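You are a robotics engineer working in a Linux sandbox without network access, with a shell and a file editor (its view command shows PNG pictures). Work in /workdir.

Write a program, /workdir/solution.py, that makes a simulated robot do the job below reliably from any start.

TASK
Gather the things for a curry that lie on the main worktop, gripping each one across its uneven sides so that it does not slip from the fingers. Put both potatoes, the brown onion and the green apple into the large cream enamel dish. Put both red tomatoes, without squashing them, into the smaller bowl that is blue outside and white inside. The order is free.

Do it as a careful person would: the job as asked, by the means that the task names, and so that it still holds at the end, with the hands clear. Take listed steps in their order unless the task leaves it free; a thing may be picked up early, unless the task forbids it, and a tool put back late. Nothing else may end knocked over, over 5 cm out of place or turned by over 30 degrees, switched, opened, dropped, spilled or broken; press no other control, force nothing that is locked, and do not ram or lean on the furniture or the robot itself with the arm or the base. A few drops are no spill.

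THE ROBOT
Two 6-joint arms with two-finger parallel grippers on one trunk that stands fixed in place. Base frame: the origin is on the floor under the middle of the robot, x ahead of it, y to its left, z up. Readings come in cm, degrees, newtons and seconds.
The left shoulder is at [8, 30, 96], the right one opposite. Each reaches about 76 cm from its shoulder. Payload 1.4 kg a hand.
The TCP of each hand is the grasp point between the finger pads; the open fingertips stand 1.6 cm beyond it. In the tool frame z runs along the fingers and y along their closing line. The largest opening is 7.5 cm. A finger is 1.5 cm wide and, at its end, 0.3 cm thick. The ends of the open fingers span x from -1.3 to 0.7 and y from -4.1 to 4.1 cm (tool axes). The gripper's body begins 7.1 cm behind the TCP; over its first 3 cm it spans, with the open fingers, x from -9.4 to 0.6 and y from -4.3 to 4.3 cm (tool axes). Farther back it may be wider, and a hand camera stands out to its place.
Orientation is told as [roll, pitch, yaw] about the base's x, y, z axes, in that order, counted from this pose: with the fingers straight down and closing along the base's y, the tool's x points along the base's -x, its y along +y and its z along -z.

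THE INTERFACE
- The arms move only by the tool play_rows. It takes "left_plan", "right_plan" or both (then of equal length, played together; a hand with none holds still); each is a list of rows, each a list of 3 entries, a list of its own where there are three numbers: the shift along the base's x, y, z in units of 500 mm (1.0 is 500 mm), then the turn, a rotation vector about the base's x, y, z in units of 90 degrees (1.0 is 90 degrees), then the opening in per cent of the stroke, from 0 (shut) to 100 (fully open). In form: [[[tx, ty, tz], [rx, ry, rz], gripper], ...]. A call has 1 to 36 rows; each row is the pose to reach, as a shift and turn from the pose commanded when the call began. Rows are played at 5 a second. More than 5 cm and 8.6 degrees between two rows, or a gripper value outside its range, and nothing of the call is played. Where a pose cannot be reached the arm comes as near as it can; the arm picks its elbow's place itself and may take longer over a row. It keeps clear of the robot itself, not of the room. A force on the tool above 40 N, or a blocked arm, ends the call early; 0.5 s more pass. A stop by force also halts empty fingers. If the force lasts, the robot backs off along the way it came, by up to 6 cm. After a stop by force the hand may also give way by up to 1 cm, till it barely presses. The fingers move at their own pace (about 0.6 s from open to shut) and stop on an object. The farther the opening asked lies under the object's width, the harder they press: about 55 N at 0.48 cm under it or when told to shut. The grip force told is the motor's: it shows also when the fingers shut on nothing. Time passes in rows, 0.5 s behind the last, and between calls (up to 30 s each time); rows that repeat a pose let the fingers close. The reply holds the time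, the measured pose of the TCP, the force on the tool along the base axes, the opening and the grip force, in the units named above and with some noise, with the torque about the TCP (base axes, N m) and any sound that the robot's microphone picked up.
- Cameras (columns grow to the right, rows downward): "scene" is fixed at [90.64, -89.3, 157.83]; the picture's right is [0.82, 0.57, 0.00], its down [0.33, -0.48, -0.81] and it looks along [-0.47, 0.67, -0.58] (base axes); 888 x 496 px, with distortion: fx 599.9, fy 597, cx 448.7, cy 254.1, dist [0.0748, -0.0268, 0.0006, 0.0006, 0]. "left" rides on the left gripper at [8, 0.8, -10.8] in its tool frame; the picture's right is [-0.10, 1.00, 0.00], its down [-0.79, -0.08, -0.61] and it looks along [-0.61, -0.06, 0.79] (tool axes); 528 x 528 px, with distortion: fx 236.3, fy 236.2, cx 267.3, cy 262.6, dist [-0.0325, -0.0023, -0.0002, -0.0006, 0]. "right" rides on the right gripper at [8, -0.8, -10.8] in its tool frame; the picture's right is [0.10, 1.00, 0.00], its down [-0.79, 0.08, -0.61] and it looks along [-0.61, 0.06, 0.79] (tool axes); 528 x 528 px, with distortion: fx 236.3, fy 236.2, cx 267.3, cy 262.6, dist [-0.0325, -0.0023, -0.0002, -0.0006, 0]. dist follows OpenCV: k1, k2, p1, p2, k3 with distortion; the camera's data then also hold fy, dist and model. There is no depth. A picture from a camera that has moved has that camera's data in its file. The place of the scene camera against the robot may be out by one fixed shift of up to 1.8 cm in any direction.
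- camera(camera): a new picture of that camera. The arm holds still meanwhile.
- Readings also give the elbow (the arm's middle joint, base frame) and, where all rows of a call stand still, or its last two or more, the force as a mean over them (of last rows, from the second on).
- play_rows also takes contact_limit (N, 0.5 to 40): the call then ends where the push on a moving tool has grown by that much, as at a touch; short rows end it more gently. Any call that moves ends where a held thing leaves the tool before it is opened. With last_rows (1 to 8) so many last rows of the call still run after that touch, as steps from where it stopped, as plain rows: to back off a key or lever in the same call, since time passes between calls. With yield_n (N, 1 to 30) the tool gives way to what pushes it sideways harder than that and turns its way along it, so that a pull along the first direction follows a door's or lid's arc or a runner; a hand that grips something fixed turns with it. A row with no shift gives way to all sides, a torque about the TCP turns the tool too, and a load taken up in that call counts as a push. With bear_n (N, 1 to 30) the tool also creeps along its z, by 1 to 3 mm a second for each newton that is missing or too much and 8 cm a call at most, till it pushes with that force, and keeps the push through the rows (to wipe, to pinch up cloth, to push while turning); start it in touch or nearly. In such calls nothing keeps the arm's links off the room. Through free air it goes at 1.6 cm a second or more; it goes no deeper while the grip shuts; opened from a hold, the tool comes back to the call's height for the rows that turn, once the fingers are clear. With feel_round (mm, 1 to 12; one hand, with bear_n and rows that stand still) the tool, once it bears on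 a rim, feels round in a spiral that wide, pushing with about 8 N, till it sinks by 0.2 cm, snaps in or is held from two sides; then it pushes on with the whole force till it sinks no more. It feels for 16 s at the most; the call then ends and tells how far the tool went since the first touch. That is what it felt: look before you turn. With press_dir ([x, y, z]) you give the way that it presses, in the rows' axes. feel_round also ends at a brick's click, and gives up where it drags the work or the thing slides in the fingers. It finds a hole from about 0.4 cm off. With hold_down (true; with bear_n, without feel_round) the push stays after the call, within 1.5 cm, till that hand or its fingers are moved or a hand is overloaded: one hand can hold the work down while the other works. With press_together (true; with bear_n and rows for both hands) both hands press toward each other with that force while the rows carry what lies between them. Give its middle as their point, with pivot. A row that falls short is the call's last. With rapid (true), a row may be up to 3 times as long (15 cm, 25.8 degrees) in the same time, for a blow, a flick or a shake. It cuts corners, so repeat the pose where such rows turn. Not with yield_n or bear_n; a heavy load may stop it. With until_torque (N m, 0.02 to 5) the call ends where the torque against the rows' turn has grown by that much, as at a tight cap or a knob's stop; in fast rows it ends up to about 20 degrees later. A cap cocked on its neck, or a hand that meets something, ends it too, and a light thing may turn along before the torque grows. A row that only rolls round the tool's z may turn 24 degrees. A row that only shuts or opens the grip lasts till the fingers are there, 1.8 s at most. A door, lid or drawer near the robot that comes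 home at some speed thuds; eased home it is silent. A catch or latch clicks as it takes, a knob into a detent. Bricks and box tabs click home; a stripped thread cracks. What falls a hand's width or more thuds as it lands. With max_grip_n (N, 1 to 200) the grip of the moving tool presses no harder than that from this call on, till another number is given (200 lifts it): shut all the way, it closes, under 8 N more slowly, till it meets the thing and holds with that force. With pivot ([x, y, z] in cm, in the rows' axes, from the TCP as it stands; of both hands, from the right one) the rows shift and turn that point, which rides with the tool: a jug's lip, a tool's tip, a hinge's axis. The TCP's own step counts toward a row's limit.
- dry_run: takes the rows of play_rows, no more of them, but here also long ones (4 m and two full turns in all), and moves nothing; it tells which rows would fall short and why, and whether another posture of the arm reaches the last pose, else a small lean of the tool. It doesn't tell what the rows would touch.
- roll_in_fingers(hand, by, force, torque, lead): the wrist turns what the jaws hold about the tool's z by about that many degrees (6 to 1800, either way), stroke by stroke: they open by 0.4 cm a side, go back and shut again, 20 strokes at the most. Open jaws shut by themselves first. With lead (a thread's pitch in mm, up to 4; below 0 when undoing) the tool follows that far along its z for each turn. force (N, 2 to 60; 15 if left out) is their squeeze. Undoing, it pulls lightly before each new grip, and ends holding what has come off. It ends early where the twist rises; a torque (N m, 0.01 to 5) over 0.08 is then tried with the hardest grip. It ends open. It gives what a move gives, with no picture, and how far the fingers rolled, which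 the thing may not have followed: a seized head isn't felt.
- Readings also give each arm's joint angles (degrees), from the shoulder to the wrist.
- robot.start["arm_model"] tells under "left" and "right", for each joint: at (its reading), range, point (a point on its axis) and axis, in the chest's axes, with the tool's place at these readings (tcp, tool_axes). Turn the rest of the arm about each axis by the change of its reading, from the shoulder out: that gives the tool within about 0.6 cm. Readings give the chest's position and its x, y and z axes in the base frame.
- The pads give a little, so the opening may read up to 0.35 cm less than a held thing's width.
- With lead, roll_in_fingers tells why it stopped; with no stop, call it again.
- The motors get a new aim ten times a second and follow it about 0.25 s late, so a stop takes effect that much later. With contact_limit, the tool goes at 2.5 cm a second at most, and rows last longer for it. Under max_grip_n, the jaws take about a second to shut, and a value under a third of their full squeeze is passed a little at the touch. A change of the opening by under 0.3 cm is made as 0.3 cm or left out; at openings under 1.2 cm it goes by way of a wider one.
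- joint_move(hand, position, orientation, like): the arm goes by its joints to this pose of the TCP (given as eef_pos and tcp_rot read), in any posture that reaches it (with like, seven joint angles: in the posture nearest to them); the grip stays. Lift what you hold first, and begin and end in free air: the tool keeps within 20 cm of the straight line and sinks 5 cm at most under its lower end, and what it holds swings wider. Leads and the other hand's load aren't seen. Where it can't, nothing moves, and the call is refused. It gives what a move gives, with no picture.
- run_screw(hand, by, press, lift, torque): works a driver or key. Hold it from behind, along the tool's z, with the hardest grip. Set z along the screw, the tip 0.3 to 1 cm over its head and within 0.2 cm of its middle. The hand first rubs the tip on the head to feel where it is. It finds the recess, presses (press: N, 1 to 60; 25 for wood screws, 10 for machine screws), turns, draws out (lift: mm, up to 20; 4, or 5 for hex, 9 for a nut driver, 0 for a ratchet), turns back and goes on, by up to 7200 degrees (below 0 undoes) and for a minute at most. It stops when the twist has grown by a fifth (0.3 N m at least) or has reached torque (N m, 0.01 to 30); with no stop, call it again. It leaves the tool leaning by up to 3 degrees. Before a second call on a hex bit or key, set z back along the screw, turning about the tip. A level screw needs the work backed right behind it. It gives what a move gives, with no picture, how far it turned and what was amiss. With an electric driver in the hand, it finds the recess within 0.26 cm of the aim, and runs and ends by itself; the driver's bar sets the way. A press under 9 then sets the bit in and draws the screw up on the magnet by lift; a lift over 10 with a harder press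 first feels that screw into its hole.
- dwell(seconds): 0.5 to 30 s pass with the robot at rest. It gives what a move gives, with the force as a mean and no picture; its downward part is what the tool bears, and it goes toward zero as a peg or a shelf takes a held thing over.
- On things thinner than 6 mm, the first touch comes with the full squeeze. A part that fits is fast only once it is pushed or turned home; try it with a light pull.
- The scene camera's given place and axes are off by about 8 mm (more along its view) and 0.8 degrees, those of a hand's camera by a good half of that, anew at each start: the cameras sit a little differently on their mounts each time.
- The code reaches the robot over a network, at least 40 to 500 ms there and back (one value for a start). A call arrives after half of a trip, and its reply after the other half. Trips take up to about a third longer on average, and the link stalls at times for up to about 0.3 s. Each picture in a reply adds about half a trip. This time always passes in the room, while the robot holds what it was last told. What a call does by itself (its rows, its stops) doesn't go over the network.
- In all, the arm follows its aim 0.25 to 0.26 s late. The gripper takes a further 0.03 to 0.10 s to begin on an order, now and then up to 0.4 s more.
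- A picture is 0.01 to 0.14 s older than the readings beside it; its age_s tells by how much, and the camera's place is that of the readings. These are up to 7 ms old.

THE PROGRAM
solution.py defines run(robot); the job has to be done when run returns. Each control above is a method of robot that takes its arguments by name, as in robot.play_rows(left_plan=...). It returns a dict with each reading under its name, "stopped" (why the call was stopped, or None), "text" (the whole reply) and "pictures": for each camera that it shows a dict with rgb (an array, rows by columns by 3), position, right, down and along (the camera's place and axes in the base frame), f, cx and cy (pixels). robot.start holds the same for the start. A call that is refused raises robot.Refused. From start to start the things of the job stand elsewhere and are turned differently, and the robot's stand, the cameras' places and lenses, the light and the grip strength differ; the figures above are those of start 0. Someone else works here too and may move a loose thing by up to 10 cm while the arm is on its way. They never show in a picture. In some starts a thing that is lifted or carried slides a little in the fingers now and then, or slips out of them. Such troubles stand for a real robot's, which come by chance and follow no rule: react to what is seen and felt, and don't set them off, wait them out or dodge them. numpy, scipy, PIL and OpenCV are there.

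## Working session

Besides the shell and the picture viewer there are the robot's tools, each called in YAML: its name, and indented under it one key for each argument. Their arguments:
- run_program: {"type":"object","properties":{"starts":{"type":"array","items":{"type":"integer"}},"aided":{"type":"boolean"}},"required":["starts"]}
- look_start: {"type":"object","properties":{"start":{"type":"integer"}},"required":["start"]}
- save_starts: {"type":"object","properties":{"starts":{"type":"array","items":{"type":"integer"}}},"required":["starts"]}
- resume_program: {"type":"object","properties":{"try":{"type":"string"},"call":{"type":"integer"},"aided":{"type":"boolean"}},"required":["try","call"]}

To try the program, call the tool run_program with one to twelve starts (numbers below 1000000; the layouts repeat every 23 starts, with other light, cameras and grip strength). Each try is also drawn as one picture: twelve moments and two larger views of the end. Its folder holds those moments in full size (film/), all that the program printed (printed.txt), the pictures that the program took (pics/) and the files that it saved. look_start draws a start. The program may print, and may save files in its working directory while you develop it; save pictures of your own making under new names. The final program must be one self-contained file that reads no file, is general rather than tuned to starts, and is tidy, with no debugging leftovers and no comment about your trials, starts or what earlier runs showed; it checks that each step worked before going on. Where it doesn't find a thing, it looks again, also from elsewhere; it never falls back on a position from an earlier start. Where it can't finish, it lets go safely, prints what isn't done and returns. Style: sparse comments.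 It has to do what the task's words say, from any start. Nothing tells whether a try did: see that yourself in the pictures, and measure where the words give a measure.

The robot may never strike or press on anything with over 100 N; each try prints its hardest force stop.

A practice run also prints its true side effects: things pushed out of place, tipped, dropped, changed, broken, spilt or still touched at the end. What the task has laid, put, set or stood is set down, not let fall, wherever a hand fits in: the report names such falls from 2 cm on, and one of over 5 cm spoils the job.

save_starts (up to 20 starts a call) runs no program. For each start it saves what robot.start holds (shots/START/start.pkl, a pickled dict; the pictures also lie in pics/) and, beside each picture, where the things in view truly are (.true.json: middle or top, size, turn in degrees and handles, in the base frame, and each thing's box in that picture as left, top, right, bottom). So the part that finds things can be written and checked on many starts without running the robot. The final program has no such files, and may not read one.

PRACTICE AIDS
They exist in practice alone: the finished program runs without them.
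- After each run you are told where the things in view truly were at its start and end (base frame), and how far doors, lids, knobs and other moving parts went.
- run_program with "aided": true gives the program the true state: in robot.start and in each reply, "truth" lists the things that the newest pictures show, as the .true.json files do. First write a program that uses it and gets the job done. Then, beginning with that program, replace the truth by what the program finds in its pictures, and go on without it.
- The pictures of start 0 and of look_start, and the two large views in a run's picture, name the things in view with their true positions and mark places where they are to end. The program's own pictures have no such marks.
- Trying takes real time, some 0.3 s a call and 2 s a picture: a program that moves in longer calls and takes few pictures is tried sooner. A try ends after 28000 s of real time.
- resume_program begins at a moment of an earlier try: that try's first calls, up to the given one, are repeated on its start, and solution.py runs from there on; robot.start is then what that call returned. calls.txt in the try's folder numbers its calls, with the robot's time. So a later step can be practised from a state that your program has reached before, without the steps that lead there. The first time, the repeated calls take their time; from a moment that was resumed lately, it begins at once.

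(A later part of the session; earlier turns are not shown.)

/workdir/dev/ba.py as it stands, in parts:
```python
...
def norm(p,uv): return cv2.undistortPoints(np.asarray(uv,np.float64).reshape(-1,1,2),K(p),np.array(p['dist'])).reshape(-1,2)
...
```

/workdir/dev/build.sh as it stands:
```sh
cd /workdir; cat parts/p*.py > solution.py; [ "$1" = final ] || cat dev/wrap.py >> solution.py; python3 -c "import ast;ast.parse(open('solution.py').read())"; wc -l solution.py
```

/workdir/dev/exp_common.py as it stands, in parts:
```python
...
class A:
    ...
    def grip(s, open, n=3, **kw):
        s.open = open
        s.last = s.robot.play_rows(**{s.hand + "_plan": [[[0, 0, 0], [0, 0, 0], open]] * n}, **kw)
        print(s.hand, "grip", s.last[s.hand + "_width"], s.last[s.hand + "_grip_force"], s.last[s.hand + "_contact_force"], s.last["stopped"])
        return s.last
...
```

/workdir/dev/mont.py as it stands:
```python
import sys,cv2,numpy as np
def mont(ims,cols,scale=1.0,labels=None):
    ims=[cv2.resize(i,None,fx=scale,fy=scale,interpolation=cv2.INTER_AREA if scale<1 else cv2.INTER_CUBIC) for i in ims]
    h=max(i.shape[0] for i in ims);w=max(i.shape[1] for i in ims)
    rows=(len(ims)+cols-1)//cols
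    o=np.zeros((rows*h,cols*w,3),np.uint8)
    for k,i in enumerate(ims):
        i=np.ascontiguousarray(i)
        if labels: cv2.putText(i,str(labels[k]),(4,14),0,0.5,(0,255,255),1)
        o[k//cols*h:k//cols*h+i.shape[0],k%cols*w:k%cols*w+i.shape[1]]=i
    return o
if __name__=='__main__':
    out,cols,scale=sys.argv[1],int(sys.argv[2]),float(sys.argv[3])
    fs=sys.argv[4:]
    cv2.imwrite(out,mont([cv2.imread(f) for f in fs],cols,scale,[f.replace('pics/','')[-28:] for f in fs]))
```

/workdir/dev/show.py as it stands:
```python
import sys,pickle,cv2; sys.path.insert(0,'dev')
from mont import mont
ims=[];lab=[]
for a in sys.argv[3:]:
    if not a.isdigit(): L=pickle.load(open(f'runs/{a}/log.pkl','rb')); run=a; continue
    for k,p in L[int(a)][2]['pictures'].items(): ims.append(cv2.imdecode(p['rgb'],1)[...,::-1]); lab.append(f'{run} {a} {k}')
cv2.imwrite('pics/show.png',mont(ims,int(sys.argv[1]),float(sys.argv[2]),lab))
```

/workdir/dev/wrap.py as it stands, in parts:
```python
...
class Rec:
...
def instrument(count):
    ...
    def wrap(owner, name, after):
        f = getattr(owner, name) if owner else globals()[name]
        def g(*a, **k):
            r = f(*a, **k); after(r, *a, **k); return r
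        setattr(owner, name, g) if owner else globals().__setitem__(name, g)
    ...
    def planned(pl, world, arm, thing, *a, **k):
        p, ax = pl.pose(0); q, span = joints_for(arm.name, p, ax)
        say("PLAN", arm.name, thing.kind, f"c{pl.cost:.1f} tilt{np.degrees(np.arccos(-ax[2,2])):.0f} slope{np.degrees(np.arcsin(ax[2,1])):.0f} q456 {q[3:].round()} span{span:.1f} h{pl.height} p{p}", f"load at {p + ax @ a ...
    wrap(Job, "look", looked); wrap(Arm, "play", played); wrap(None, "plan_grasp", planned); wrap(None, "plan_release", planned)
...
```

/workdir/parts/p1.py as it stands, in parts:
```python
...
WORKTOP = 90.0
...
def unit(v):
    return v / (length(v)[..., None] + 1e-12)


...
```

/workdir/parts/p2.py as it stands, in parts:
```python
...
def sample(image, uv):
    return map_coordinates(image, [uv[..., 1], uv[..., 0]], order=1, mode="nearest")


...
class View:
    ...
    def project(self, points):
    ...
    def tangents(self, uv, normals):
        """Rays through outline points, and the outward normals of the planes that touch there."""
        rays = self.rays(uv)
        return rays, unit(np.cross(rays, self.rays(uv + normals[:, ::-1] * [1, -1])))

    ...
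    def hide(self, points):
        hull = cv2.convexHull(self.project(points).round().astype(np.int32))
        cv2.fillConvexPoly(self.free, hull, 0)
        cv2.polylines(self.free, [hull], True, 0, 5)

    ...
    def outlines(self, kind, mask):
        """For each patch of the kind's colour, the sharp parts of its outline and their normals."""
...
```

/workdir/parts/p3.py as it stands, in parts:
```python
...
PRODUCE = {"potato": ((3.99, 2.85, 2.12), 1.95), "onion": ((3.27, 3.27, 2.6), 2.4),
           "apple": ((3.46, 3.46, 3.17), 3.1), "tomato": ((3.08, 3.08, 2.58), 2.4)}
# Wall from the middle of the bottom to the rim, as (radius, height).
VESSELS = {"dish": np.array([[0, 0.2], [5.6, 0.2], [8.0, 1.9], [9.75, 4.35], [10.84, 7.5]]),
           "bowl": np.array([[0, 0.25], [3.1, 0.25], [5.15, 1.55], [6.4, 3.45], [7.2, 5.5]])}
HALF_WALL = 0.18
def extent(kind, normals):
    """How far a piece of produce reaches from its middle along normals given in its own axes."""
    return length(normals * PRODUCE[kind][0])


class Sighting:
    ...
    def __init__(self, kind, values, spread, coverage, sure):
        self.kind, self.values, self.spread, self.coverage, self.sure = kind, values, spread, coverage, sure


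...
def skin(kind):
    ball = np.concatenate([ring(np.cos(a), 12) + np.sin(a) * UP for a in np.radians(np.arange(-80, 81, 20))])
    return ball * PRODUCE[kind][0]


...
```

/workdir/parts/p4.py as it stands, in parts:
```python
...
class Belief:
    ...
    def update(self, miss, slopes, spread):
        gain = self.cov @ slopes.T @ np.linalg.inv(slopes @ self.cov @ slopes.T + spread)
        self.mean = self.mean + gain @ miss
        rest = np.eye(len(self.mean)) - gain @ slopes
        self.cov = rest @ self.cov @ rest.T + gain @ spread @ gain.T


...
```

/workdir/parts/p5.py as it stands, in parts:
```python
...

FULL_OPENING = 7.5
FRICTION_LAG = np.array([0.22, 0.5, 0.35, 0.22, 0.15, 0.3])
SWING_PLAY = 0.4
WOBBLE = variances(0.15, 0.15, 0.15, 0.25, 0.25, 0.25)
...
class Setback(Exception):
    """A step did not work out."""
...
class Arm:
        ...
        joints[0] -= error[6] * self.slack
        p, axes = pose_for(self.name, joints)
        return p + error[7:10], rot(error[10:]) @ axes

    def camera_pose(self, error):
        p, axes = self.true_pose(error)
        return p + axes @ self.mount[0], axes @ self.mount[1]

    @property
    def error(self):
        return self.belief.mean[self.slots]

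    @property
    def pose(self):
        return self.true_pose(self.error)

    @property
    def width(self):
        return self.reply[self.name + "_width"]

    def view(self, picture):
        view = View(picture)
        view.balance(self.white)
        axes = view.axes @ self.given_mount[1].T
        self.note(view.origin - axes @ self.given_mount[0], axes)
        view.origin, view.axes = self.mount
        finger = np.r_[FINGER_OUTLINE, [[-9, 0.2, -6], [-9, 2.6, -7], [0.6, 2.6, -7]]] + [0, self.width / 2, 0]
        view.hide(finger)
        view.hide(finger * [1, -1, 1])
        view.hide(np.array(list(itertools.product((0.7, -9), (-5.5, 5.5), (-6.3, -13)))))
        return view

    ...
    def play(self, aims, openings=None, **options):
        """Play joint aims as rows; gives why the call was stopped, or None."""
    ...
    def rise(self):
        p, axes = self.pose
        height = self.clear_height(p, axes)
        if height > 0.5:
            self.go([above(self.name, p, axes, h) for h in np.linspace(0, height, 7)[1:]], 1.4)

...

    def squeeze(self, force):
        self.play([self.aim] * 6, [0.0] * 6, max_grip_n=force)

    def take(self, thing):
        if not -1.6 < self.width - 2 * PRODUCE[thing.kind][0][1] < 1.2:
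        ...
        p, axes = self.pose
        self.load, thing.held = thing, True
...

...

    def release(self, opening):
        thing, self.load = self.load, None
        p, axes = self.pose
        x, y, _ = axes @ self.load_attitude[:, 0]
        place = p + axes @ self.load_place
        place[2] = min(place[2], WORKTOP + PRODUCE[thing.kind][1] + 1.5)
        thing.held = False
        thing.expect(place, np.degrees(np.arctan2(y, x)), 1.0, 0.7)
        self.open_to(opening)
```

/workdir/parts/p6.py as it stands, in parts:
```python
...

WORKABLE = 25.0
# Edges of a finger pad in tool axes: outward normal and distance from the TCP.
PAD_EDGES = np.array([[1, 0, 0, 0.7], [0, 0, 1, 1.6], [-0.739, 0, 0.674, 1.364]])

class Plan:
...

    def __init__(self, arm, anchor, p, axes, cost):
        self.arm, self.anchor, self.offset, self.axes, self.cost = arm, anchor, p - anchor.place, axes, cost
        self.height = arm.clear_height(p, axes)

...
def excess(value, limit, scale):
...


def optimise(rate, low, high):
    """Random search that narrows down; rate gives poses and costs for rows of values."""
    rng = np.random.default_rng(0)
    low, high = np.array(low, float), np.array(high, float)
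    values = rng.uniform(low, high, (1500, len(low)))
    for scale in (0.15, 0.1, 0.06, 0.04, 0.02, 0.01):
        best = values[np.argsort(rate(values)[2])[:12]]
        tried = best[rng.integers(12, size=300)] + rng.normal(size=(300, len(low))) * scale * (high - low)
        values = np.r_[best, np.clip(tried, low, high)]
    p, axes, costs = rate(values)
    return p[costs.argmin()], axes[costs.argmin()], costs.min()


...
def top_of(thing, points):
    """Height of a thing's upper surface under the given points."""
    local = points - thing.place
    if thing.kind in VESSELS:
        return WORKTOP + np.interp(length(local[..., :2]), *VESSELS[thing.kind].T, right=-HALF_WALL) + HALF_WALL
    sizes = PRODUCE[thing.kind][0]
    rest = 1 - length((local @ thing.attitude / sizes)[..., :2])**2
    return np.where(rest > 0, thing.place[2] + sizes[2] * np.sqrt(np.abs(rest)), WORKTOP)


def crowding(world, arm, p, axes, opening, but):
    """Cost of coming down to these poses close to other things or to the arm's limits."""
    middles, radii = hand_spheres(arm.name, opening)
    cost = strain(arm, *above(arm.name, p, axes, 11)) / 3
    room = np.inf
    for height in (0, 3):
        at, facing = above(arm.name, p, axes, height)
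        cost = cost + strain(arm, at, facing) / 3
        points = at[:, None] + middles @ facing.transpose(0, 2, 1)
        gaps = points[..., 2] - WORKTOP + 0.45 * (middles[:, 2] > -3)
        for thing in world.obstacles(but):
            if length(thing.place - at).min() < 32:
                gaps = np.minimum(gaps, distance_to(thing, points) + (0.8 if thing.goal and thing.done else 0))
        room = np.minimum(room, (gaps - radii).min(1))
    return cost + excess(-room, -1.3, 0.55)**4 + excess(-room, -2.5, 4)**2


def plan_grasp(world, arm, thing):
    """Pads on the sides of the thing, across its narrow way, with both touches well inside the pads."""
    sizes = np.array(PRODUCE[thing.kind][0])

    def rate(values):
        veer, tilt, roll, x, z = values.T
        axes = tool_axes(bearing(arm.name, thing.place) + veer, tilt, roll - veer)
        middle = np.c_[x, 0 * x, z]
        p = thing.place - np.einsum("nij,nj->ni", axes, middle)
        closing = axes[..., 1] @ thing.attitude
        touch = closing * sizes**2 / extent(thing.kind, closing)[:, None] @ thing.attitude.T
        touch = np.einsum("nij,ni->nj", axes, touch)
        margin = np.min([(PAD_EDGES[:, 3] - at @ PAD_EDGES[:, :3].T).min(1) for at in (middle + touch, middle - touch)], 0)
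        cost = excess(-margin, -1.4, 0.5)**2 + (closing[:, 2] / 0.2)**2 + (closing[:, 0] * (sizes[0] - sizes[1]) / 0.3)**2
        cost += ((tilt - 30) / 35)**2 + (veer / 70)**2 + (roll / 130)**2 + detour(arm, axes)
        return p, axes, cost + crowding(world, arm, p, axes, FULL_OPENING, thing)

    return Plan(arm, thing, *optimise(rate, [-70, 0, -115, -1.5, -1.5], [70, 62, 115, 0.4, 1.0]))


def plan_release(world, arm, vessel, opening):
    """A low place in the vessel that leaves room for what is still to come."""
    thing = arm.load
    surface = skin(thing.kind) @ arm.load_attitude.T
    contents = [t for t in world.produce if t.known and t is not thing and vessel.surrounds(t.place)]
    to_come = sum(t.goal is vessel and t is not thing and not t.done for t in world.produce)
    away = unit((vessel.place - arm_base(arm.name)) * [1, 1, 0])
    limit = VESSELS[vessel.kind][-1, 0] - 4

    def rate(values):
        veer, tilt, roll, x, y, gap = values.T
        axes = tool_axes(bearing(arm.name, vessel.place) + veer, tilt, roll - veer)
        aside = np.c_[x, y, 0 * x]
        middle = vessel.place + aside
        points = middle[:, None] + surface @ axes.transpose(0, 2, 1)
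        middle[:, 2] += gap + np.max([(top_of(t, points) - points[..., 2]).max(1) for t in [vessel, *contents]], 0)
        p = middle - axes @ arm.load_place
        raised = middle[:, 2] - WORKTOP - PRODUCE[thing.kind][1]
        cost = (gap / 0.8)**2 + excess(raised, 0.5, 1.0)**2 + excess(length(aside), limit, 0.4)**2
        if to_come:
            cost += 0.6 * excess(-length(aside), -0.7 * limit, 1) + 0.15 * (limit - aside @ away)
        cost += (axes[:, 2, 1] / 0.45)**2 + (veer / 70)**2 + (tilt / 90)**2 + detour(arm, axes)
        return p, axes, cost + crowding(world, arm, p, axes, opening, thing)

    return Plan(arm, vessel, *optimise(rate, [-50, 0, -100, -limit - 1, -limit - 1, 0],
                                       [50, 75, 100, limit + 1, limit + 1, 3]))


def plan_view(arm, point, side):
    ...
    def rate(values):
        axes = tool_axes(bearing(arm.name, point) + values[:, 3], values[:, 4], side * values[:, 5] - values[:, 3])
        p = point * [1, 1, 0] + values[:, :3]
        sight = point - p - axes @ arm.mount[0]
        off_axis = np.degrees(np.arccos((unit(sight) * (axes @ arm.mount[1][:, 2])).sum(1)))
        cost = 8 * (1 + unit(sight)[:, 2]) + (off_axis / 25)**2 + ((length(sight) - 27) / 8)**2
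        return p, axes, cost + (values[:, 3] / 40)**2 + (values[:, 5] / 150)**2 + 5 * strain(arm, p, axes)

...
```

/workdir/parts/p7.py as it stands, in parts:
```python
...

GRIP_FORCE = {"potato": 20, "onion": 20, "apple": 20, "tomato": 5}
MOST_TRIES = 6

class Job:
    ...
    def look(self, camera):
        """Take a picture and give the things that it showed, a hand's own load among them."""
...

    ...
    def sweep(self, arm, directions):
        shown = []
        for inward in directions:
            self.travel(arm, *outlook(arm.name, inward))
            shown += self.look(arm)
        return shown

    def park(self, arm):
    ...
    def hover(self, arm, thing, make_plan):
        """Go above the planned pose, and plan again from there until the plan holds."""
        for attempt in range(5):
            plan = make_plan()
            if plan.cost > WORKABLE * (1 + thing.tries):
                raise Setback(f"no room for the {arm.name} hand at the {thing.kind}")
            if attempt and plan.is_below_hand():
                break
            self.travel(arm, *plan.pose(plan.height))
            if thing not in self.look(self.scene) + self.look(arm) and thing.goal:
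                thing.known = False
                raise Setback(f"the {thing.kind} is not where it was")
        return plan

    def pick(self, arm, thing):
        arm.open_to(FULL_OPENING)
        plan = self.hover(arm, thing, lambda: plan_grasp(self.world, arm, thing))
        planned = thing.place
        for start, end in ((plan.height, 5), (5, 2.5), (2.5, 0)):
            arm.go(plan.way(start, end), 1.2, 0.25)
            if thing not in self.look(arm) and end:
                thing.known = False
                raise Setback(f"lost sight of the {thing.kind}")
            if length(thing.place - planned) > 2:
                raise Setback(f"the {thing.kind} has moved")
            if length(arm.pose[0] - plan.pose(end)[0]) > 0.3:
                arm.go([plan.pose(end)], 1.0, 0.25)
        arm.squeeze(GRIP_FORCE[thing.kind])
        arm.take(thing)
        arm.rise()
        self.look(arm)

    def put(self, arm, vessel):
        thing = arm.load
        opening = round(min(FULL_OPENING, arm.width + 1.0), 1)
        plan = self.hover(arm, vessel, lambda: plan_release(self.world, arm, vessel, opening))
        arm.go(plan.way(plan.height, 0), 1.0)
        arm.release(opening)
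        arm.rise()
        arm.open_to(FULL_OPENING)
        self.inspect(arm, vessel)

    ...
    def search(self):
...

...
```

View /workdir/pics/show.png

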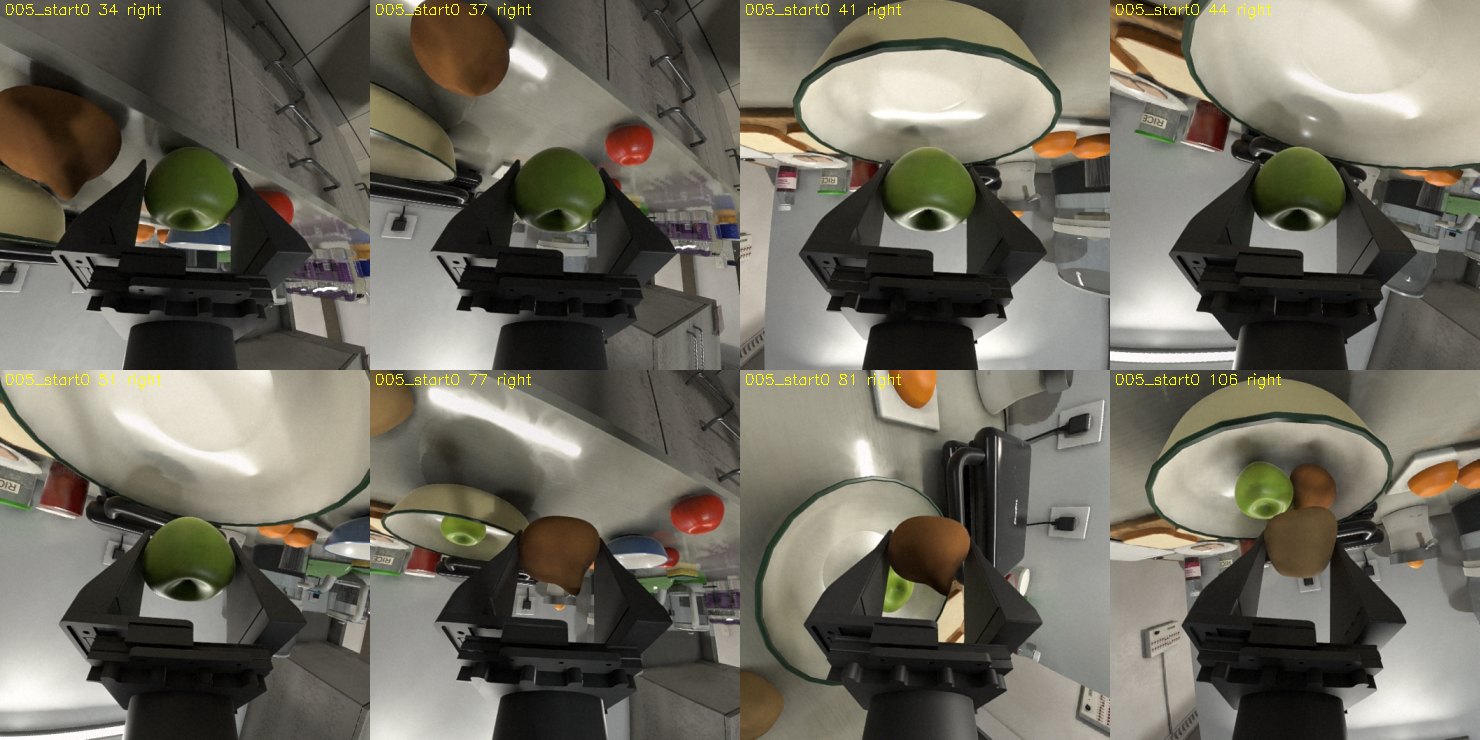

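```bash
cd /workdir && cat > dev/rel.py <<'E'
import sys,pickle,re,numpy as np
np.set_printoptions(suppress=True,precision=1,linewidth=200)
K=['potato','onion','apple','tomato']
for d in sys.argv[1:]:
    L=pickle.load(open(d+'/log.pkl','rb'));tr=open(d+'/trace.txt').read().split('\n');print(d)
    plan=None
    for i,l in enumerate(tr):
        if l.startswith('PLAN'):
            if 'load at' in l: plan=l
            else: kind=l.split()[2]; gt=re.search(r'tilt(\w+)',l)[1]
        m=re.match(r'(\d+) look (left|right)',l)
        if plan and m and 'LOAD' not in l:
            T=L[int(m[1])][2].get('truth',[]); v=[t for t in T if t['name']==('porridge bowl' if kind=='tomato' else 'enamel dish')]
            s=''
            if v:
                c=np.array(v[0]['centre'])*[1,1,0]
                s=' '.join(f"{t['name'][:2]}{np.array(t['centre'])-c}" for t in T if t['name'] in K and np.linalg.norm((t['centre']-c)[:2])<9)
            print(' ',kind[:2],'g'+gt,*plan.split()[3:6],np.array(plan.split('load at')[1].strip(' []').split(),float),'->',s); plan=None
E
python3 dev/rel.py runs/006_start{1,3,4,5,6,7}; grep -h " l n6 .* w [56]" runs/006_start*/trace.txt | head -8; ls runs/006_start3/film; grep "look left" runs/006_start3/trace.txt | tail -1 | cut -c1-20;  grep "look left" runs/006_start4/trace.txt | tail -1 | cut -c1-20; grep "look left" runs/005_start0/trace.txt | tail -1 | cut -c1-20
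```

```text
runs/006_start1
  po g2 c2.9 tilt45 slope-13 [ 2.7 -2.6 93.4] -> po[ 3.  -2.8 92.9]
  po g30 c3.1 tilt38 slope8 [-1.   3.2 92.6] -> po[ 3.  -2.8 92.9] po[-1.9  2.5 92.5]
  ap g31 c5.9 tilt37 slope-7 [-3.6 -2.6 95.5] -> po[ 3.  -2.8 92.9] po[-1.5  2.8 92.5] ap[-3.7 -3.5 94.2]
  on g30 c8.9 tilt46 slope-29 [ 4.2  4.9 95.3] -> po[ 2.9 -3.1 92.9] on[ 4.1  3.7 94.4] po[-2.4  2.1 92.5] ap[-3.8 -3.8 94.2]
  to g26 c0.8 tilt44 slope1 [ 2.4 -1.2 93.2] -> to[ 1.6 -0.5 93.1]
  to g39 c9.0 tilt40 slope-5 [-3.4  1.  95.7] -> to[ 1.7 -0.7 93.1] to[-3.6  0.8 95.6]
runs/006_start3
  on g24 c4.0 tilt46 slope-8 [ 1.1 -2.7 93.5] -> on[ 0.8 -2.6 93.5]
  ap g32 c6.9 tilt42 slope41 [ 2.6  3.2 95.2] -> on[ 0.8 -2.7 93.5] ap[ 2.1  4.  93.7]
  po g2 c6.8 tilt40 slope10 [-4.1  1.7 94.4] -> po[-3.   1.2 93.9] on[ 1.  -3.  93.5] ap[ 2.3  4.1 93.7]
  po g44 c19.2 tilt48 slope-9 [-3.1 -4.7 96.6] -> po[-3.   1.1 93.7] on[ 2.  -2.9 93.5] po[-2.8 -4.3 95. ] ap[ 2.4  4.  93.7]
  to g32 c2.7 tilt44 slope-4 [ 1.3 -0.3 93.6] -> to[ 1.7 -0.3 93.2]
  to g26 c9.4 tilt37 slope-4 [-3.4 -0.6 95.8] -> to[ 1.8 -0.5 93.2] to[-3.7 -0.5 95.9]
runs/006_start4
  po g1 c4.0 tilt46 slope-7 [ 1.3 -2.2 93.6] -> po[ 1.9 -1.8 92.5]
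  on g34 c4.4 tilt42 slope15 [-1.3  3.7 93.8] -> po[ 1.9 -1.8 92.5] on[-1.3  3.3 93.5]
  po g28 c12.7 tilt36 slope-2 [-4.9 -1.3 95.4] -> po[ 2.2 -2.  92.5] on[-1.3  3.3 93.5] po[-4.9 -1.9 93.7]
  ap g49 c15.2 tilt65 slope11 [ 3.4  3.9 97.2] -> po[ 2.  -2.4 92.5] on[-1.3  3.3 93.5] po[-4.9 -1.9 93.7] ap[ 4.5  3.4 95.1]
  to g27 c5.0 tilt52 slope2 [ 1.5  0.5 94.2] -> to[ 1.6 -0.1 93.1]
  to g30 c11.5 tilt44 slope-1 [-3.1  0.5 96.1] -> to[ 1.8 -0.1 93.2] to[-3.7  0.2 95.9]
runs/006_start5
  on g34 c4.4 tilt49 slope-8 [ 1.3 -1.4 93.6] -> on[ 2.3 -2.3 93.5]
  po g13 c3.4 tilt42 slope11 [-1.6  3.1 93.3] -> po[-0.8  3.1 93.8] on[ 2.6 -2.4 93.5]
  ap g45 c7.8 tilt37 slope-7 [-3.4 -2.4 95.8] -> po[-0.7  3.1 93.8] on[ 2.9 -2.4 93.6] ap[-3.9 -3.1 93.9]
  po g53 c18.8 tilt52 slope0 [ 2.1 -6.1 96.4] -> po[-0.8  3.2 93.9] on[ 2.8 -2.1 93.5] po[ 0.5 -6.6 94.3] ap[-4.  -2.3 93.7]
  to g29 c3.7 tilt48 slope-1 [ 0.5 -0.6 93.7] -> to[ 1.6 -0.9 93.2]
  to g36 c10.6 tilt42 slope10 [-2.2  2.3 96. ] -> to[ 1.8 -0.9 93.2] to[-2.8  2.2 95.4]
runs/006_start6
  ap g32 c3.8 tilt42 slope6 [-1.6  1.3 93.9] -> ap[-1.3  1.7 93.5]
  po g0 c10.5 tilt59 slope-22 [ 3.  -4.2 94.9] -> po[ 4.3 -0.8 92.9] ap[-1.5  2.2 93.5]
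  on g31 c8.2 tilt41 slope-30 [-1.  -5.3 95. ] -> po[ 4.3 -0.6 92.8] on[-1.  -4.9 93.8] ap[-1.6  2.2 93.5]
  po g31 c13.6 tilt41 slope-4 [-5.8 -2.1 96.1] -> po[ 4.2 -0.5 92.8] on[-0.8 -5.  93.8] po[-5.3 -1.6 95.4] ap[-1.4  2.6 93.5]
  to g23 c2.7 tilt45 slope2 [ 1.1  0.2 93.6] -> to[ 2.  -0.3 93.2]
  to g23 c9.4 tilt33 slope-5 [-3.5  0.2 95.7] -> to[-3.6  0.1 95.3] to[ 2.1 -0.4 93.2]
runs/006_start7
  po g20 c3.9 tilt46 slope-4 [ 1.6 -1.9 93.3] -> po[ 1.6 -1.6 92.5]
  on g35 c6.0 tilt52 slope21 [ 0.2  4.3 94.6] -> po[ 1.7 -1.9 92.5] on[ 0.7  4.  93.5]
  po g37 c7.5 tilt37 slope-1 [-4.8  0.4 94.6] -> po[ 1.6 -2.5 92.6] on[ 0.7  4.  93.5] po[-4.1  0.2 93.8]
  ap g46 c15.1 tilt48 slope-11 [-1.6 -5.7 97.2] -> po[ 2.3 -1.9 92.6] on[ 0.7  4.1 93.5] po[-3.9  0.  93.5] ap[-1.8 -5.6 94.9]
  to g33 c0.9 tilt45 slope-3 [ 2.5 -1.3 93.4] -> to[ 1.  -1.  93.1]
  to g20 c11.2 tilt40 slope8 [-2.7  2.3 96. ] -> to[ 1.  -1.3 93.1] to[-2.7  2.5 95.8]
180   t321 l n6 at [48.21 17.15 92.45] w 5.85 5.9 F [-3.8, 0.8, 0.3] 
208   t370 l n6 at [65.46 31.53 92.56] w 5.88 6.3 F [-2.1, -0.1, 0.3] 
217   t386 l n6 at [ 59.12  12.01 102.29] w 6.75 0.0 F [1.3, -0.8, -1.2] 
174   t274 l n6 at [49.3  22.   92.53] w 5.89 6.7 F [-2.0, 0.9, -0.3] 
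198   t314 l n6 at [51.67 39.75 92.54] w 5.97 3.3 F [1.3, 0.2, 0.2] 
206   t328 l n6 at [ 58.89  13.2  101.85] w 6.97 0.1 F [5.2, -1.5, 0.2] 
202   t311 l n6 at [51.19 22.36 92.49] w 5.48 17.3 F [-3.1, 1.6, 0.0] 
209   t322 l n6 at [ 64.78  18.19 102.42] w 5.72 8.4 F [-7.1, 2.3, -3.2] 
00_0s.png
01_41s.png
02_70s.png
03_105s.png
04_147s.png
05_198s.png
06_243s.png
07_275s.png
08_299s.png
09_337s.png
10_367s.png
11_395s.png
253 look left to[65.
224 look left to[67.
213 look left to[66.
```

```bash
cd /workdir && cat > dev/grip.py <<'E'
import sys,pickle
for d in sys.argv[2:]:
    L=pickle.load(open(d+'/log.pkl','rb'));on=False;s=d[5:]
    for i,(n,k,o) in enumerate(L):
        if n!='play_rows': continue
        h='left' if 'left_plan' in k else 'right'
        if h!=sys.argv[1]: continue
        if 'max_grip_n' in k and not on: on=True;s+=f'\n   #{i}'
        elif on and k[h+'_plan'][-1][2]>last: on=False
        last=k[h+'_plan'][-1][2]
        if on: s+=f" {o[h+'_width']}/{o[h+'_grip_force']}"
    print(s)
E
python3 dev/grip.py left runs/005* runs/006*; sed -n '/^19[0-9] /,/^216 /p' runs/006_start3/trace.txt | grep -v scene | cut -c1-150; python3 dev/show.py 3 0.9 006_start3 253 006_start4 224 005_start0 213; python3 -c "
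import pickle
L=pickle.load(open('runs/006_start3/log.pkl','rb'));print(L[202][2]['text'])"
```

```text
005_start0
   #165 5.83/5.6 5.83/5.6 5.83/6.0 5.83/5.5 5.83/6.1 5.83/5.6
   #195 5.83/5.9 5.83/5.3 5.83/5.3 5.83/5.1 5.83/5.5 5.83/5.4 5.83/5.9
006_start1
   #180 5.85/5.9 5.85/5.4 5.85/5.5 5.85/5.6 5.85/5.4 5.85/5.5
   #208 5.88/6.3 5.85/6.3 5.85/6.0 5.85/5.6 5.85/5.8
006_start2
   #174 5.89/6.7 5.89/6.2 5.89/6.4 5.89/6.5 5.89/6.7
   #198 5.97/3.3 5.97/3.6 5.97/3.5 5.97/3.6
006_start3
   #202 5.48/17.3 5.72/8.3 5.72/8.1 5.72/7.8 5.72/8.4 5.72/8.2
   #231 5.84/6.1 5.84/5.7 5.84/5.6 5.84/6.1 5.84/5.9 5.84/5.8 5.84/6.0 5.84/6.1 5.84/6.1
006_start4
   #178 5.8/4.3 5.8/4.5 5.8/4.6 5.8/4.8 5.8/4.7 5.8/5.1 5.8/4.6
   #209 5.82/4.7 5.8/4.0 5.8/4.4 5.8/4.8 5.8/4.5 5.8/4.7
006_start5
   #180 5.83/4.8 5.83/5.5 5.83/5.5 5.83/5.0 5.83/4.6 5.83/4.8 5.83/5.1 5.83/5.0
   #214 5.87/5.5 5.87/5.9 5.87/5.7 5.87/5.8 5.87/6.0 5.87/5.6 5.87/5.7 5.87/5.7 5.87/5.8
006_start6
   #179 5.88/7.2 5.84/6.9 5.84/6.4 5.84/6.5 5.84/6.3 5.84/7.3
   #211 6.05/4.6 6.05/3.8 6.05/4.7 6.05/4.3 6.05/3.7
006_start7
   #168 5.85/4.2 5.85/4.3 5.85/4.8 5.85/4.5 5.85/4.1
   #202 5.74/6.8 5.74/6.4 5.74/6.1 5.74/6.0 5.74/6.2
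006_start9
   #170 5.88/8.1 5.81/9.1 5.81/8.1 5.81/8.4 5.81/8.4 5.81/8.7
   #201 5.85/5.8 5.81/5.7 5.81/5.3 5.81/5.6 5.81/5.7 5.81/5.5 5.81/5.3 5.81/5.0
191 look left to[58.2 32.6 92.4] to[51.6 22.3 92.5] po[ 64.7 -19.3  95.7]-126 bo[64.3 18.1 95.5] 
PLAN left tomato c0.6 tilt29 slope-0 q456 [37.  3.  5.] span40.9 h9.0 p[51.24 22.34 92.36] c[-0.37 -0.    0.04]
192   t299 l n4 at [ 51.26  22.22 101.27] w 7.5 0.1 F [5.2, -0.9, 2.6] 
194 look left to[51.5 22.3 92.5] to[58.1 32.6 92.4] po[ 64.9 -18.7  95.7]-130 bo[64.2 18.1 95.5] 
PLAN left tomato c0.6 tilt32 slope0 q456 [32.  2.  3.] span39.6 h9.0 p[51.23 22.36 92.29] c[-0.38  0.   -0.01]
195   t302 l n6 at [51.2  22.48 97.05] w 7.5 0.1 F [-1.6, 0.3, 0.4] 
196   t303 l n3 at [51.2  22.34 97.05] w 7.5 0.0 F [-2.8, 0.4, -2.1] 
197 look left to[58.1 32.6 92.4] to[51.5 22.3 92.5] 
198   t305 l n5 at [51.16 22.29 94.89] w 7.5 0.1 F [-1.8, -0.3, -0.7] 
199 look left to[58.1 32.7 92.4] to[51.4 22.3 92.5] 
200   t307 l n5 at [51.17 22.42 92.41] w 7.5 0.0 F [-4.0, 0.0, -2.0] 
201 look left to[58.1 32.7 92.4] to[51.4 22.4 92.5] 
202   t311 l n6 at [51.19 22.36 92.49] w 5.48 17.3 F [-3.1, 1.6, 0.0] 
203   t314 l n10 at [ 50.79  22.4  101.63] w 5.72 8.3 F [0.2, 0.2, -3.8] 
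204 look left to[58.1 32.7 92.4] LOAD True [-0.11  0.04  0.13]
PLAN left bowl c2.8 tilt44 slope-3 q456 [32.  1.  6.] span48.0 h9.0 p[64.93 17.85 93.57] load at [ 0.98 -0.35 93.55]
205   t316 l n4 at [ 50.52  22.53 102.89] w 5.72 8.1 F [-0.9, 0.4, -3.1] 
206   t318 l n8 at [ 64.9   18.23 102.48] w 5.72 7.8 F [-7.5, 2.6, -2.9] 
208 look left bo[64.2 18.2 95.5] LOAD True [-0.09 -0.01  0.06]
PLAN left bowl c3.0 tilt45 slope-2 q456 [33. 14. 17.] span48.2 h9.0 p[65.02 18.19 93.51] load at [ 0.96 -0.01 93.53]
209   t322 l n6 at [ 64.78  18.19 102.42] w 5.72 8.4 F [-7.1, 2.3, -3.2] 
211 look left bo[64.2 18.2 95.5] LOAD True [-0.11  0.02  0.16]
PLAN left bowl c2.7 tilt44 slope-4 q456 [34.  7. 14.] span48.5 h9.0 p[65.23 17.93 93.62] load at [ 1.27 -0.27 93.58]
212   t326 l n12 at [65.19 17.89 93.7 ] w 5.72 8.2 F [-7.1, 2.1, -1.8] 
213   t327 l n3 at [65.19 17.88 93.7 ] w 6.72 0.2 F [-7.1, 2.2, -1.6] 
214   t330 l n8 at [ 65.49  18.1  102.06] w 6.72 0.0 F [4.2, -1.7, 0.0] 
215   t331 l n3 at [ 65.47  18.12 102.05] w 7.5 0.0 F [1.7, -1.2, -1.4] 
216   t336 l n22 at [ 60.09  16.24 108.  ] w 7.5 0.0 F [9.3, -1.0, 3.1] 
time: 311.0
left_eef_pos: [51.37, 21.32, 93.27]
left_tcp_rot: [-2.8, -35.8, -4.8]
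left_contact_force: [-3.1, 1.6, 0.0]
left_mean force: [-3.59, 0.54, -0.45]
left_torque: [-0.02, 0.05, -0.02]
left_width: 5.48
left_grip_force: 17.3
left_joint angles: [10.6, 20.0, 0.0, 96.4, 27.8, 90.6, 4.7]
left_elbow: [16.8, 28.0, 120.79]
right_eef_pos: [36.41, -30.82, 111.71]
right_tcp_rot: [-0.1, -26.4, -0.6]
right_contact_force: [2.5, -0.2, 1.7]
right_mean force: [2.79, 0.28, 2.72]
right_torque: [-0.01, 0.02, 0.0]
right_width: 7.46
right_grip_force: 0.1
right_joint angles: [-1.6, -0.1, 0.0, 73.4, 80.3, 89.7, -0.8]
right_elbow: [7.91, -30.11, 122.4]
left joints allow a turn about the tool's z of: [120.0, -110.0]
chest position: [-0.01, 0.01, 96.0]
chest axes: [[1.0, 0.0, 0.0], [0.0, 1.0, 0.0], [0.0, 0.0, 1.0]]
```

View /workdir/pics/show.png

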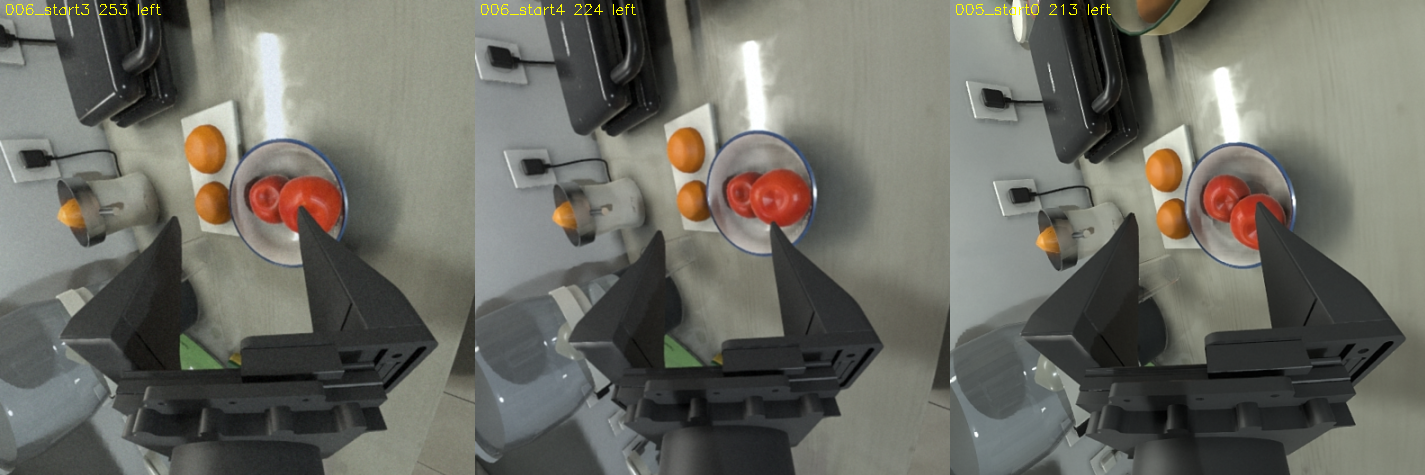

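```bash
cd /workdir && cat > dev/tom.py <<'E'
import sys,pickle,numpy as np
np.set_printoptions(suppress=True,precision=2,linewidth=200)
for d in sys.argv[1:]:
    L=pickle.load(open(d+'/log.pkl','rb'))
    T=[o['truth'] for n,k,o in L if n=='camera' and k['camera']=='scene'][-1]
    c=np.array([t for t in T if t['name']=='porridge bowl'][0]['centre'])*[1,1,0]
    ts=sorted([t for t in T if t['name']=='tomato'],key=lambda t:t['centre'][2])
    u=(np.array(ts[0]['centre'])-ts[-1]['centre'])*[1,1,0];u/=np.linalg.norm(u)+1e-9;v=np.cross([0,0,1],u);s=''
    for t in ts:
        p=t['centre']-c
        if 'corners' in t:
            C=np.array(t['corners']);n=np.cross(C[2]-C[0],C[3]-C[1]);n/=np.linalg.norm(n)*np.sign(n[2])
            s+=f" | rho {p@u:.2f} {p@v:.1f} z {p[2]:.1f} pitch {np.degrees(np.arctan2(-n@u,n[2])):.0f} side {np.degrees(np.arcsin(n@v)):.0f} top {t['top_z']}"
        else: s+=f" | rho {p@u:.2f} {p@v:.1f} z {p[2]:.1f} tilt {t['tilt']} {t['size']} {t['foot_top_z']}"
    print(d[5:],s)
E
python3 dev/tom.py runs/005* runs/006*; python3 dev/show.py 3 1 006_start3 199 204 $(grep "look left" runs/006_start3/trace.txt | tail -2 | head -1 | cut -d' ' -f1)
```

```text
005_start0  | rho 2.14 -0.0 z 93.3 pitch -4 side 2 top 96.0 | rho -3.36 -0.0 z 94.6 pitch 3 side -5 top 97.5
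006_start1  | rho 1.83 -0.2 z 93.1 pitch -1 side 4 top 95.6 | rho -3.68 -0.2 z 95.6 pitch -3 side -4 top 98.2
006_start2  | rho 1.99 0.1 z 93.2 pitch 5 side 9 top 95.7 | rho -3.49 0.1 z 95.0 pitch -1 side -6 top 97.8
006_start3  | rho 1.80 -0.5 z 93.2 pitch 2 side 3 top 95.8 | rho -3.70 -0.5 z 95.9 pitch 3 side 1 top 98.7
006_start4  | rho 1.80 -0.0 z 93.2 pitch -4 side 2 top 95.7 | rho -3.71 -0.0 z 95.9 pitch -2 side 4 top 98.6
006_start5  | rho 2.00 0.3 z 93.2 pitch 7 side -8 top 95.7 | rho -3.55 0.3 z 95.4 pitch -3 side -0 top 98.3
006_start6  | rho 2.13 -0.2 z 93.2 pitch 3 side 5 top 95.7 | rho -3.59 -0.2 z 95.3 pitch -8 side -4 top 98.0
006_start7  | rho 1.63 -0.2 z 93.1 pitch -4 side 3 top 95.6 | rho -3.67 -0.2 z 95.8 pitch -0 side -8 top 98.7
006_start9  | rho 1.80 -0.1 z 93.2 pitch -8 side -7 top 95.9 | rho -3.71 -0.1 z 95.5 pitch -1 side -5 top 98.3
```

View /workdir/pics/show.png

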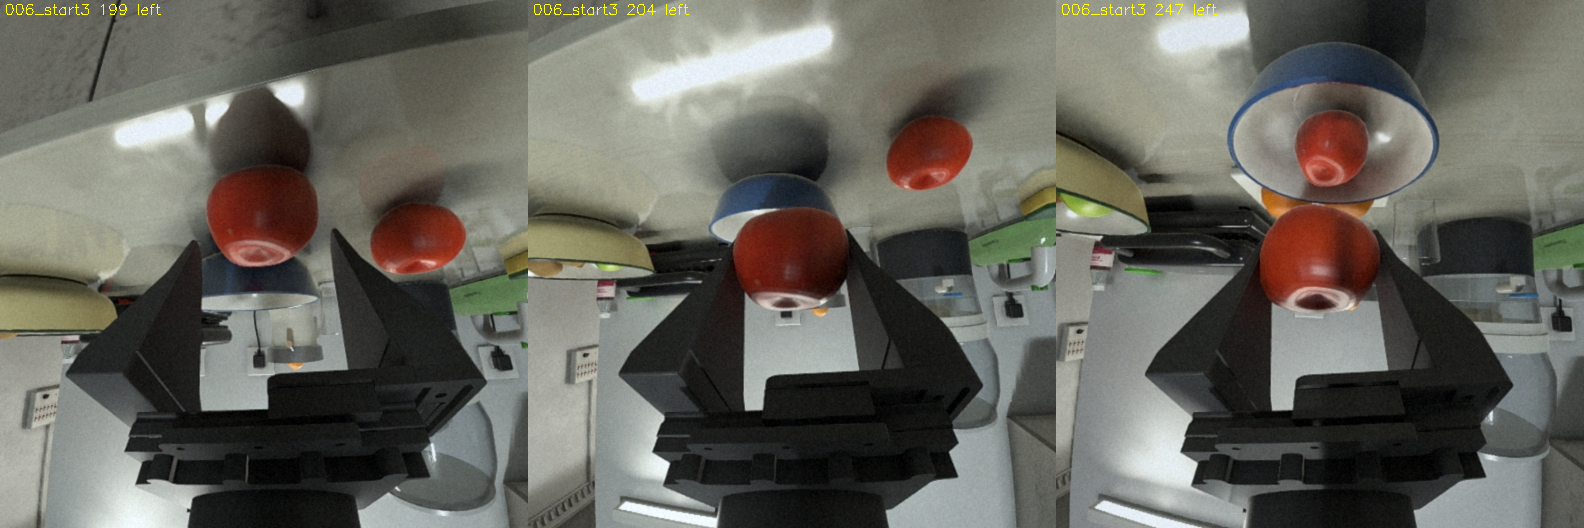

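```bash
cd /workdir && cat > dev/moved.py <<'E'
import sys,pickle,numpy as np
for d in sys.argv[1:]:
    L=pickle.load(open(d+'/log.pkl','rb'));S={};ev=[]
    for i,(n,k,o) in enumerate(L):
        if not o['pictures']: continue
        for t in o.get('truth',[]):
            c=np.array(t['centre']);l=S.setdefault(t['name'],[])
            if not any(np.linalg.norm(c-x)<0.7 for x in l):
                if l and i>26 and abs(c[2]-l[0][2])<0.3 and t['name'] not in('orange half','slice of bread'): ev.append(f"#{i} {t['name']} {c} from {min(l,key=lambda x:np.linalg.norm(c-x))}")
                l.append(c)
    print(d,ev)
E
python3 dev/moved.py runs/005* runs/006*
python3 - <<'E'
s=open('parts/p5.py').read()
a=s.index('    def squeeze'); b=s.index('    def release')
s=s[:a]+'''    def grip(self, thing):
        width = 2 * PRODUCE[thing.kind][0][1]
        if thing.kind == "tomato":
            # Asking for little less than its width keeps the squeeze low even where the force limit is passed.
            for opening in width - np.array([0.4, 0.7, 1.0, 1.3, 1.6]):
                self.play([self.aim] * 5, [opening] * 5, max_grip_n=SOFT_GRIP)
                if self.squeeze > 0.6 * SOFT_GRIP:
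                    break
        else:
            self.play([self.aim] * 6, [0.0] * 6, max_grip_n=FIRM_GRIP)
        if not (-1.8 < self.width - width < 1.2 and self.squeeze > 1.5):
            raise Setback(f"the fingers did not close on the sides of the {thing.kind}")
        p, axes = self.pose
        self.load, thing.held = thing, True
        self.load_place, self.load_attitude = (thing.place - p) @ axes * [1, 0, 1], axes.T @ thing.attitude

    def find_load(self, view):
        """Check on the load and follow its lower edge as it slides, then mask it out. The view is in tool axes."""
        kind, offset = self.load.kind, self.load_place - view.origin
        mask, surface = view.mask(kind), skin(kind) @ self.load_attitude.T
        outward = unit(np.cross([0, 1, 0], offset))
        slides = []
        for uv, normals in view.outlines(kind, mask):
            planes = view.tangents(uv, normals)[1]
            planes = planes[planes @ outward > 0.75]
            slide = -(planes @ offset + extent(kind, planes @ self.load_attitude)) / (planes @ outward)
            slides.extend(slide[(slide > -1) & (slide < 2)])
        if len(slides) > 25:
            self.load_place = self.load_place + np.median(slides) * outward
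        view.hide(self.load_place + 1.15 * surface)
        return sample(mask, view.project(self.load_place + 0.7 * surface)).mean() > 0.3

'''+s[b:]
s=s.replace('''    def view(self, picture):''','''    @property
    def squeeze(self):
        return self.reply[self.name + "_grip_force"]

    def view(self, picture):''')
s=s.replace('FULL_OPENING = 7.5\n','FULL_OPENING = 7.5\nFIRM_GRIP, SOFT_GRIP = 22, 5\n').replace('if height > 0.5:','if height > 1:')
open('parts/p5.py','w').write(s)

s=open('parts/p3.py').read()
s=s.replace('[[0, 0.2], [5.6, 0.2],','[[0, 0.4], [5.6, 0.4],').replace('[[0, 0.25], [3.1, 0.25],','[[0, 0.4], [3.1, 0.4],')
open('parts/p3.py','w').write(s)

s=open('parts/p6.py').read()
s=s.replace('''    def __init__(self, arm, anchor, p, axes, cost):
        self.arm, self.anchor, self.offset, self.axes, self.cost = arm, anchor, p - anchor.place, axes, cost
''','''    def __init__(self, arm, anchor, p, axes, cost, values):
        self.arm, self.anchor, self.offset, self.axes = arm, anchor, p - anchor.place, axes
        self.cost, self.values = cost, values
''')
s=s.replace('''def optimise(rate, low, high):
    """Random search that narrows down; rate gives poses and costs for rows of values."""''','''def optimise(rate, low, high, former=None):
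    """Random search that narrows down; rate gives poses and costs. A former plan stays unless clearly beaten."""''')
s=s.replace('''    p, axes, costs = rate(values)
    return p[costs.argmin()], axes[costs.argmin()], costs.min()
''','''    if former:
        values[0] = former.values
    p, axes, costs = rate(values)
    choice = 0 if former and costs[0] < 1.1 * costs.min() + 0.4 else costs.argmin()
    return p[choice], axes[choice], costs[choice], values[choice]
''')
s=s.replace('def plan_grasp(world, arm, thing):','def plan_grasp(world, arm, thing, former=None):').replace('[70, 62, 115, 0.4, 1.0]))','[70, 62, 115, 0.4, 1.0], former))')
s=s.replace('def plan_release(world, arm, vessel, opening):','def plan_release(world, arm, vessel, opening, former=None):').replace('limit + 1, 3]))','limit + 1, 3], former))')
s=s.replace('''    sizes = PRODUCE[thing.kind][0]
    rest =''','''    sizes = np.array(PRODUCE[thing.kind][0]) - NUDGE
    rest =''').replace('WORKABLE = 25.0\n','WORKABLE = 25.0\nNUDGE = 0.5\n')
s=s.replace('''        gaps = points[..., 2] - WORKTOP + 0.45 * (middles[:, 2] > -3)
''','''        gaps = points[..., 2] - WORKTOP
''').replace('(gaps - radii).min(1)','(gaps - radii + 0.45 * (middles[:, 2] > -3)).min(1)')
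s=s.replace('''(axes @ arm.mount[1][:, 2])''','''(axes @ arm.mount[1] @ [0, -0.42, 0.9])''')
s=s.replace('cost = (gap / 0.8)**2 + excess(raised, 0.5, 1.0)**2','cost = (gap / 0.6)**2 + excess(raised, 0.8, 0.8)**2')
s=s.replace("cost += ((tilt - 30) / 35)**2","cost += ((tilt - (0 if thing.kind == 'tomato' else 30)) / 30)**2")
open('parts/p6.py','w').write(s)

s=open('parts/p7.py').read()
s=s.replace('''GRIP_FORCE = {"potato": 20, "onion": 20, "apple": 20, "tomato": 5}
''','').replace('''        arm.squeeze(GRIP_FORCE[thing.kind])
        arm.take(thing)
''','''        arm.grip(thing)
''').replace('''        for attempt in range(5):
            plan = make_plan()''','''        plan = None
        for attempt in range(5):
            plan = make_plan(plan)''').replace('lambda: plan_grasp(self.world, arm, thing)','lambda former: plan_grasp(self.world, arm, thing, former)').replace('lambda: plan_release(self.world, arm, vessel, opening)','lambda former: plan_release(self.world, arm, vessel, opening, former)')
s=s.replace('''        arm.release(opening)
''','''        self.look(arm)
        arm.release(opening)
''')
open('parts/p7.py','w').write(s)
s=open('dev/wrap.py').read().replace('np.arccos(-ax[2,2])','np.arccos(min(1,-ax[2,2]))')
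open('dev/wrap.py','w').write(s)
E
cat > dev/rel.py <<'E'
import sys,pickle,re,numpy as np
np.set_printoptions(suppress=True,precision=1,linewidth=200)
K={'potato':.15,'onion':-.4,'apple':.3,'tomato':0}
for d in sys.argv[1:]:
    L=pickle.load(open(d+'/log.pkl','rb'));tr=open(d+'/trace.txt').read().split('\n');print(d)
    plan=None;V={}
    for i,l in enumerate(tr):
        if l.startswith('PLAN'):
            if 'load at' in l: plan=l
            else: kind=l.split()[2]; gt=re.search(r'tilt(\w+)',l)[1]
        m=re.match(r'(\d+) look (\w+)',l)
        if not m: 
            m=re.search(r' at \[(.*?)\] w',l)
            if m: at=np.array(m[1].split(),float)
            continue
        T=L[int(m[1])][2].get('truth',[]); V.update({t['name']:np.array(t['centre'])*[1,1,0] for t in T})
        if not plan or m[2]=='scene' or not V: continue
        c=V['porridge bowl' if kind=='tomato' else 'enamel dish']
        pos=lambda t:np.array(t['centre'])-c+[0,0,K[t['name']]]
        if 'LOAD' in l:
            h=[pos(t) for t in T if t['name']==kind]; held=max(h,key=lambda p:p[2]) if h else np.zeros(3); short=at-np.array(re.search(r' p\[(.*?)\]',plan)[1].split(),float)
        else:
            pl=np.array(plan.split('load at')[1].strip(' []').split(),float)
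            end=min([pos(t) for t in T if t['name']==kind] or [np.zeros(3)],key=lambda p:np.linalg.norm(p-held))
            print(' ',kind[:2],'g'+gt,*plan.split()[3:6],'plan',pl,'lag',short,'err',held-pl-short,'end',end,f'fall {held[2]-end[2]:.1f}'); plan=None
E
sh dev/build.sh
```

```text
runs/005_start0 []
runs/006_start1 []
runs/006_start2 []
runs/006_start3 []
runs/006_start4 []
runs/006_start5 []
runs/006_start6 []
runs/006_start7 ['#90 rooibos tea bag [ 97.5 -54.3  90.9] from [ 97.5 -49.7  90.9]']
runs/006_start9 []
1221 solution.py
```

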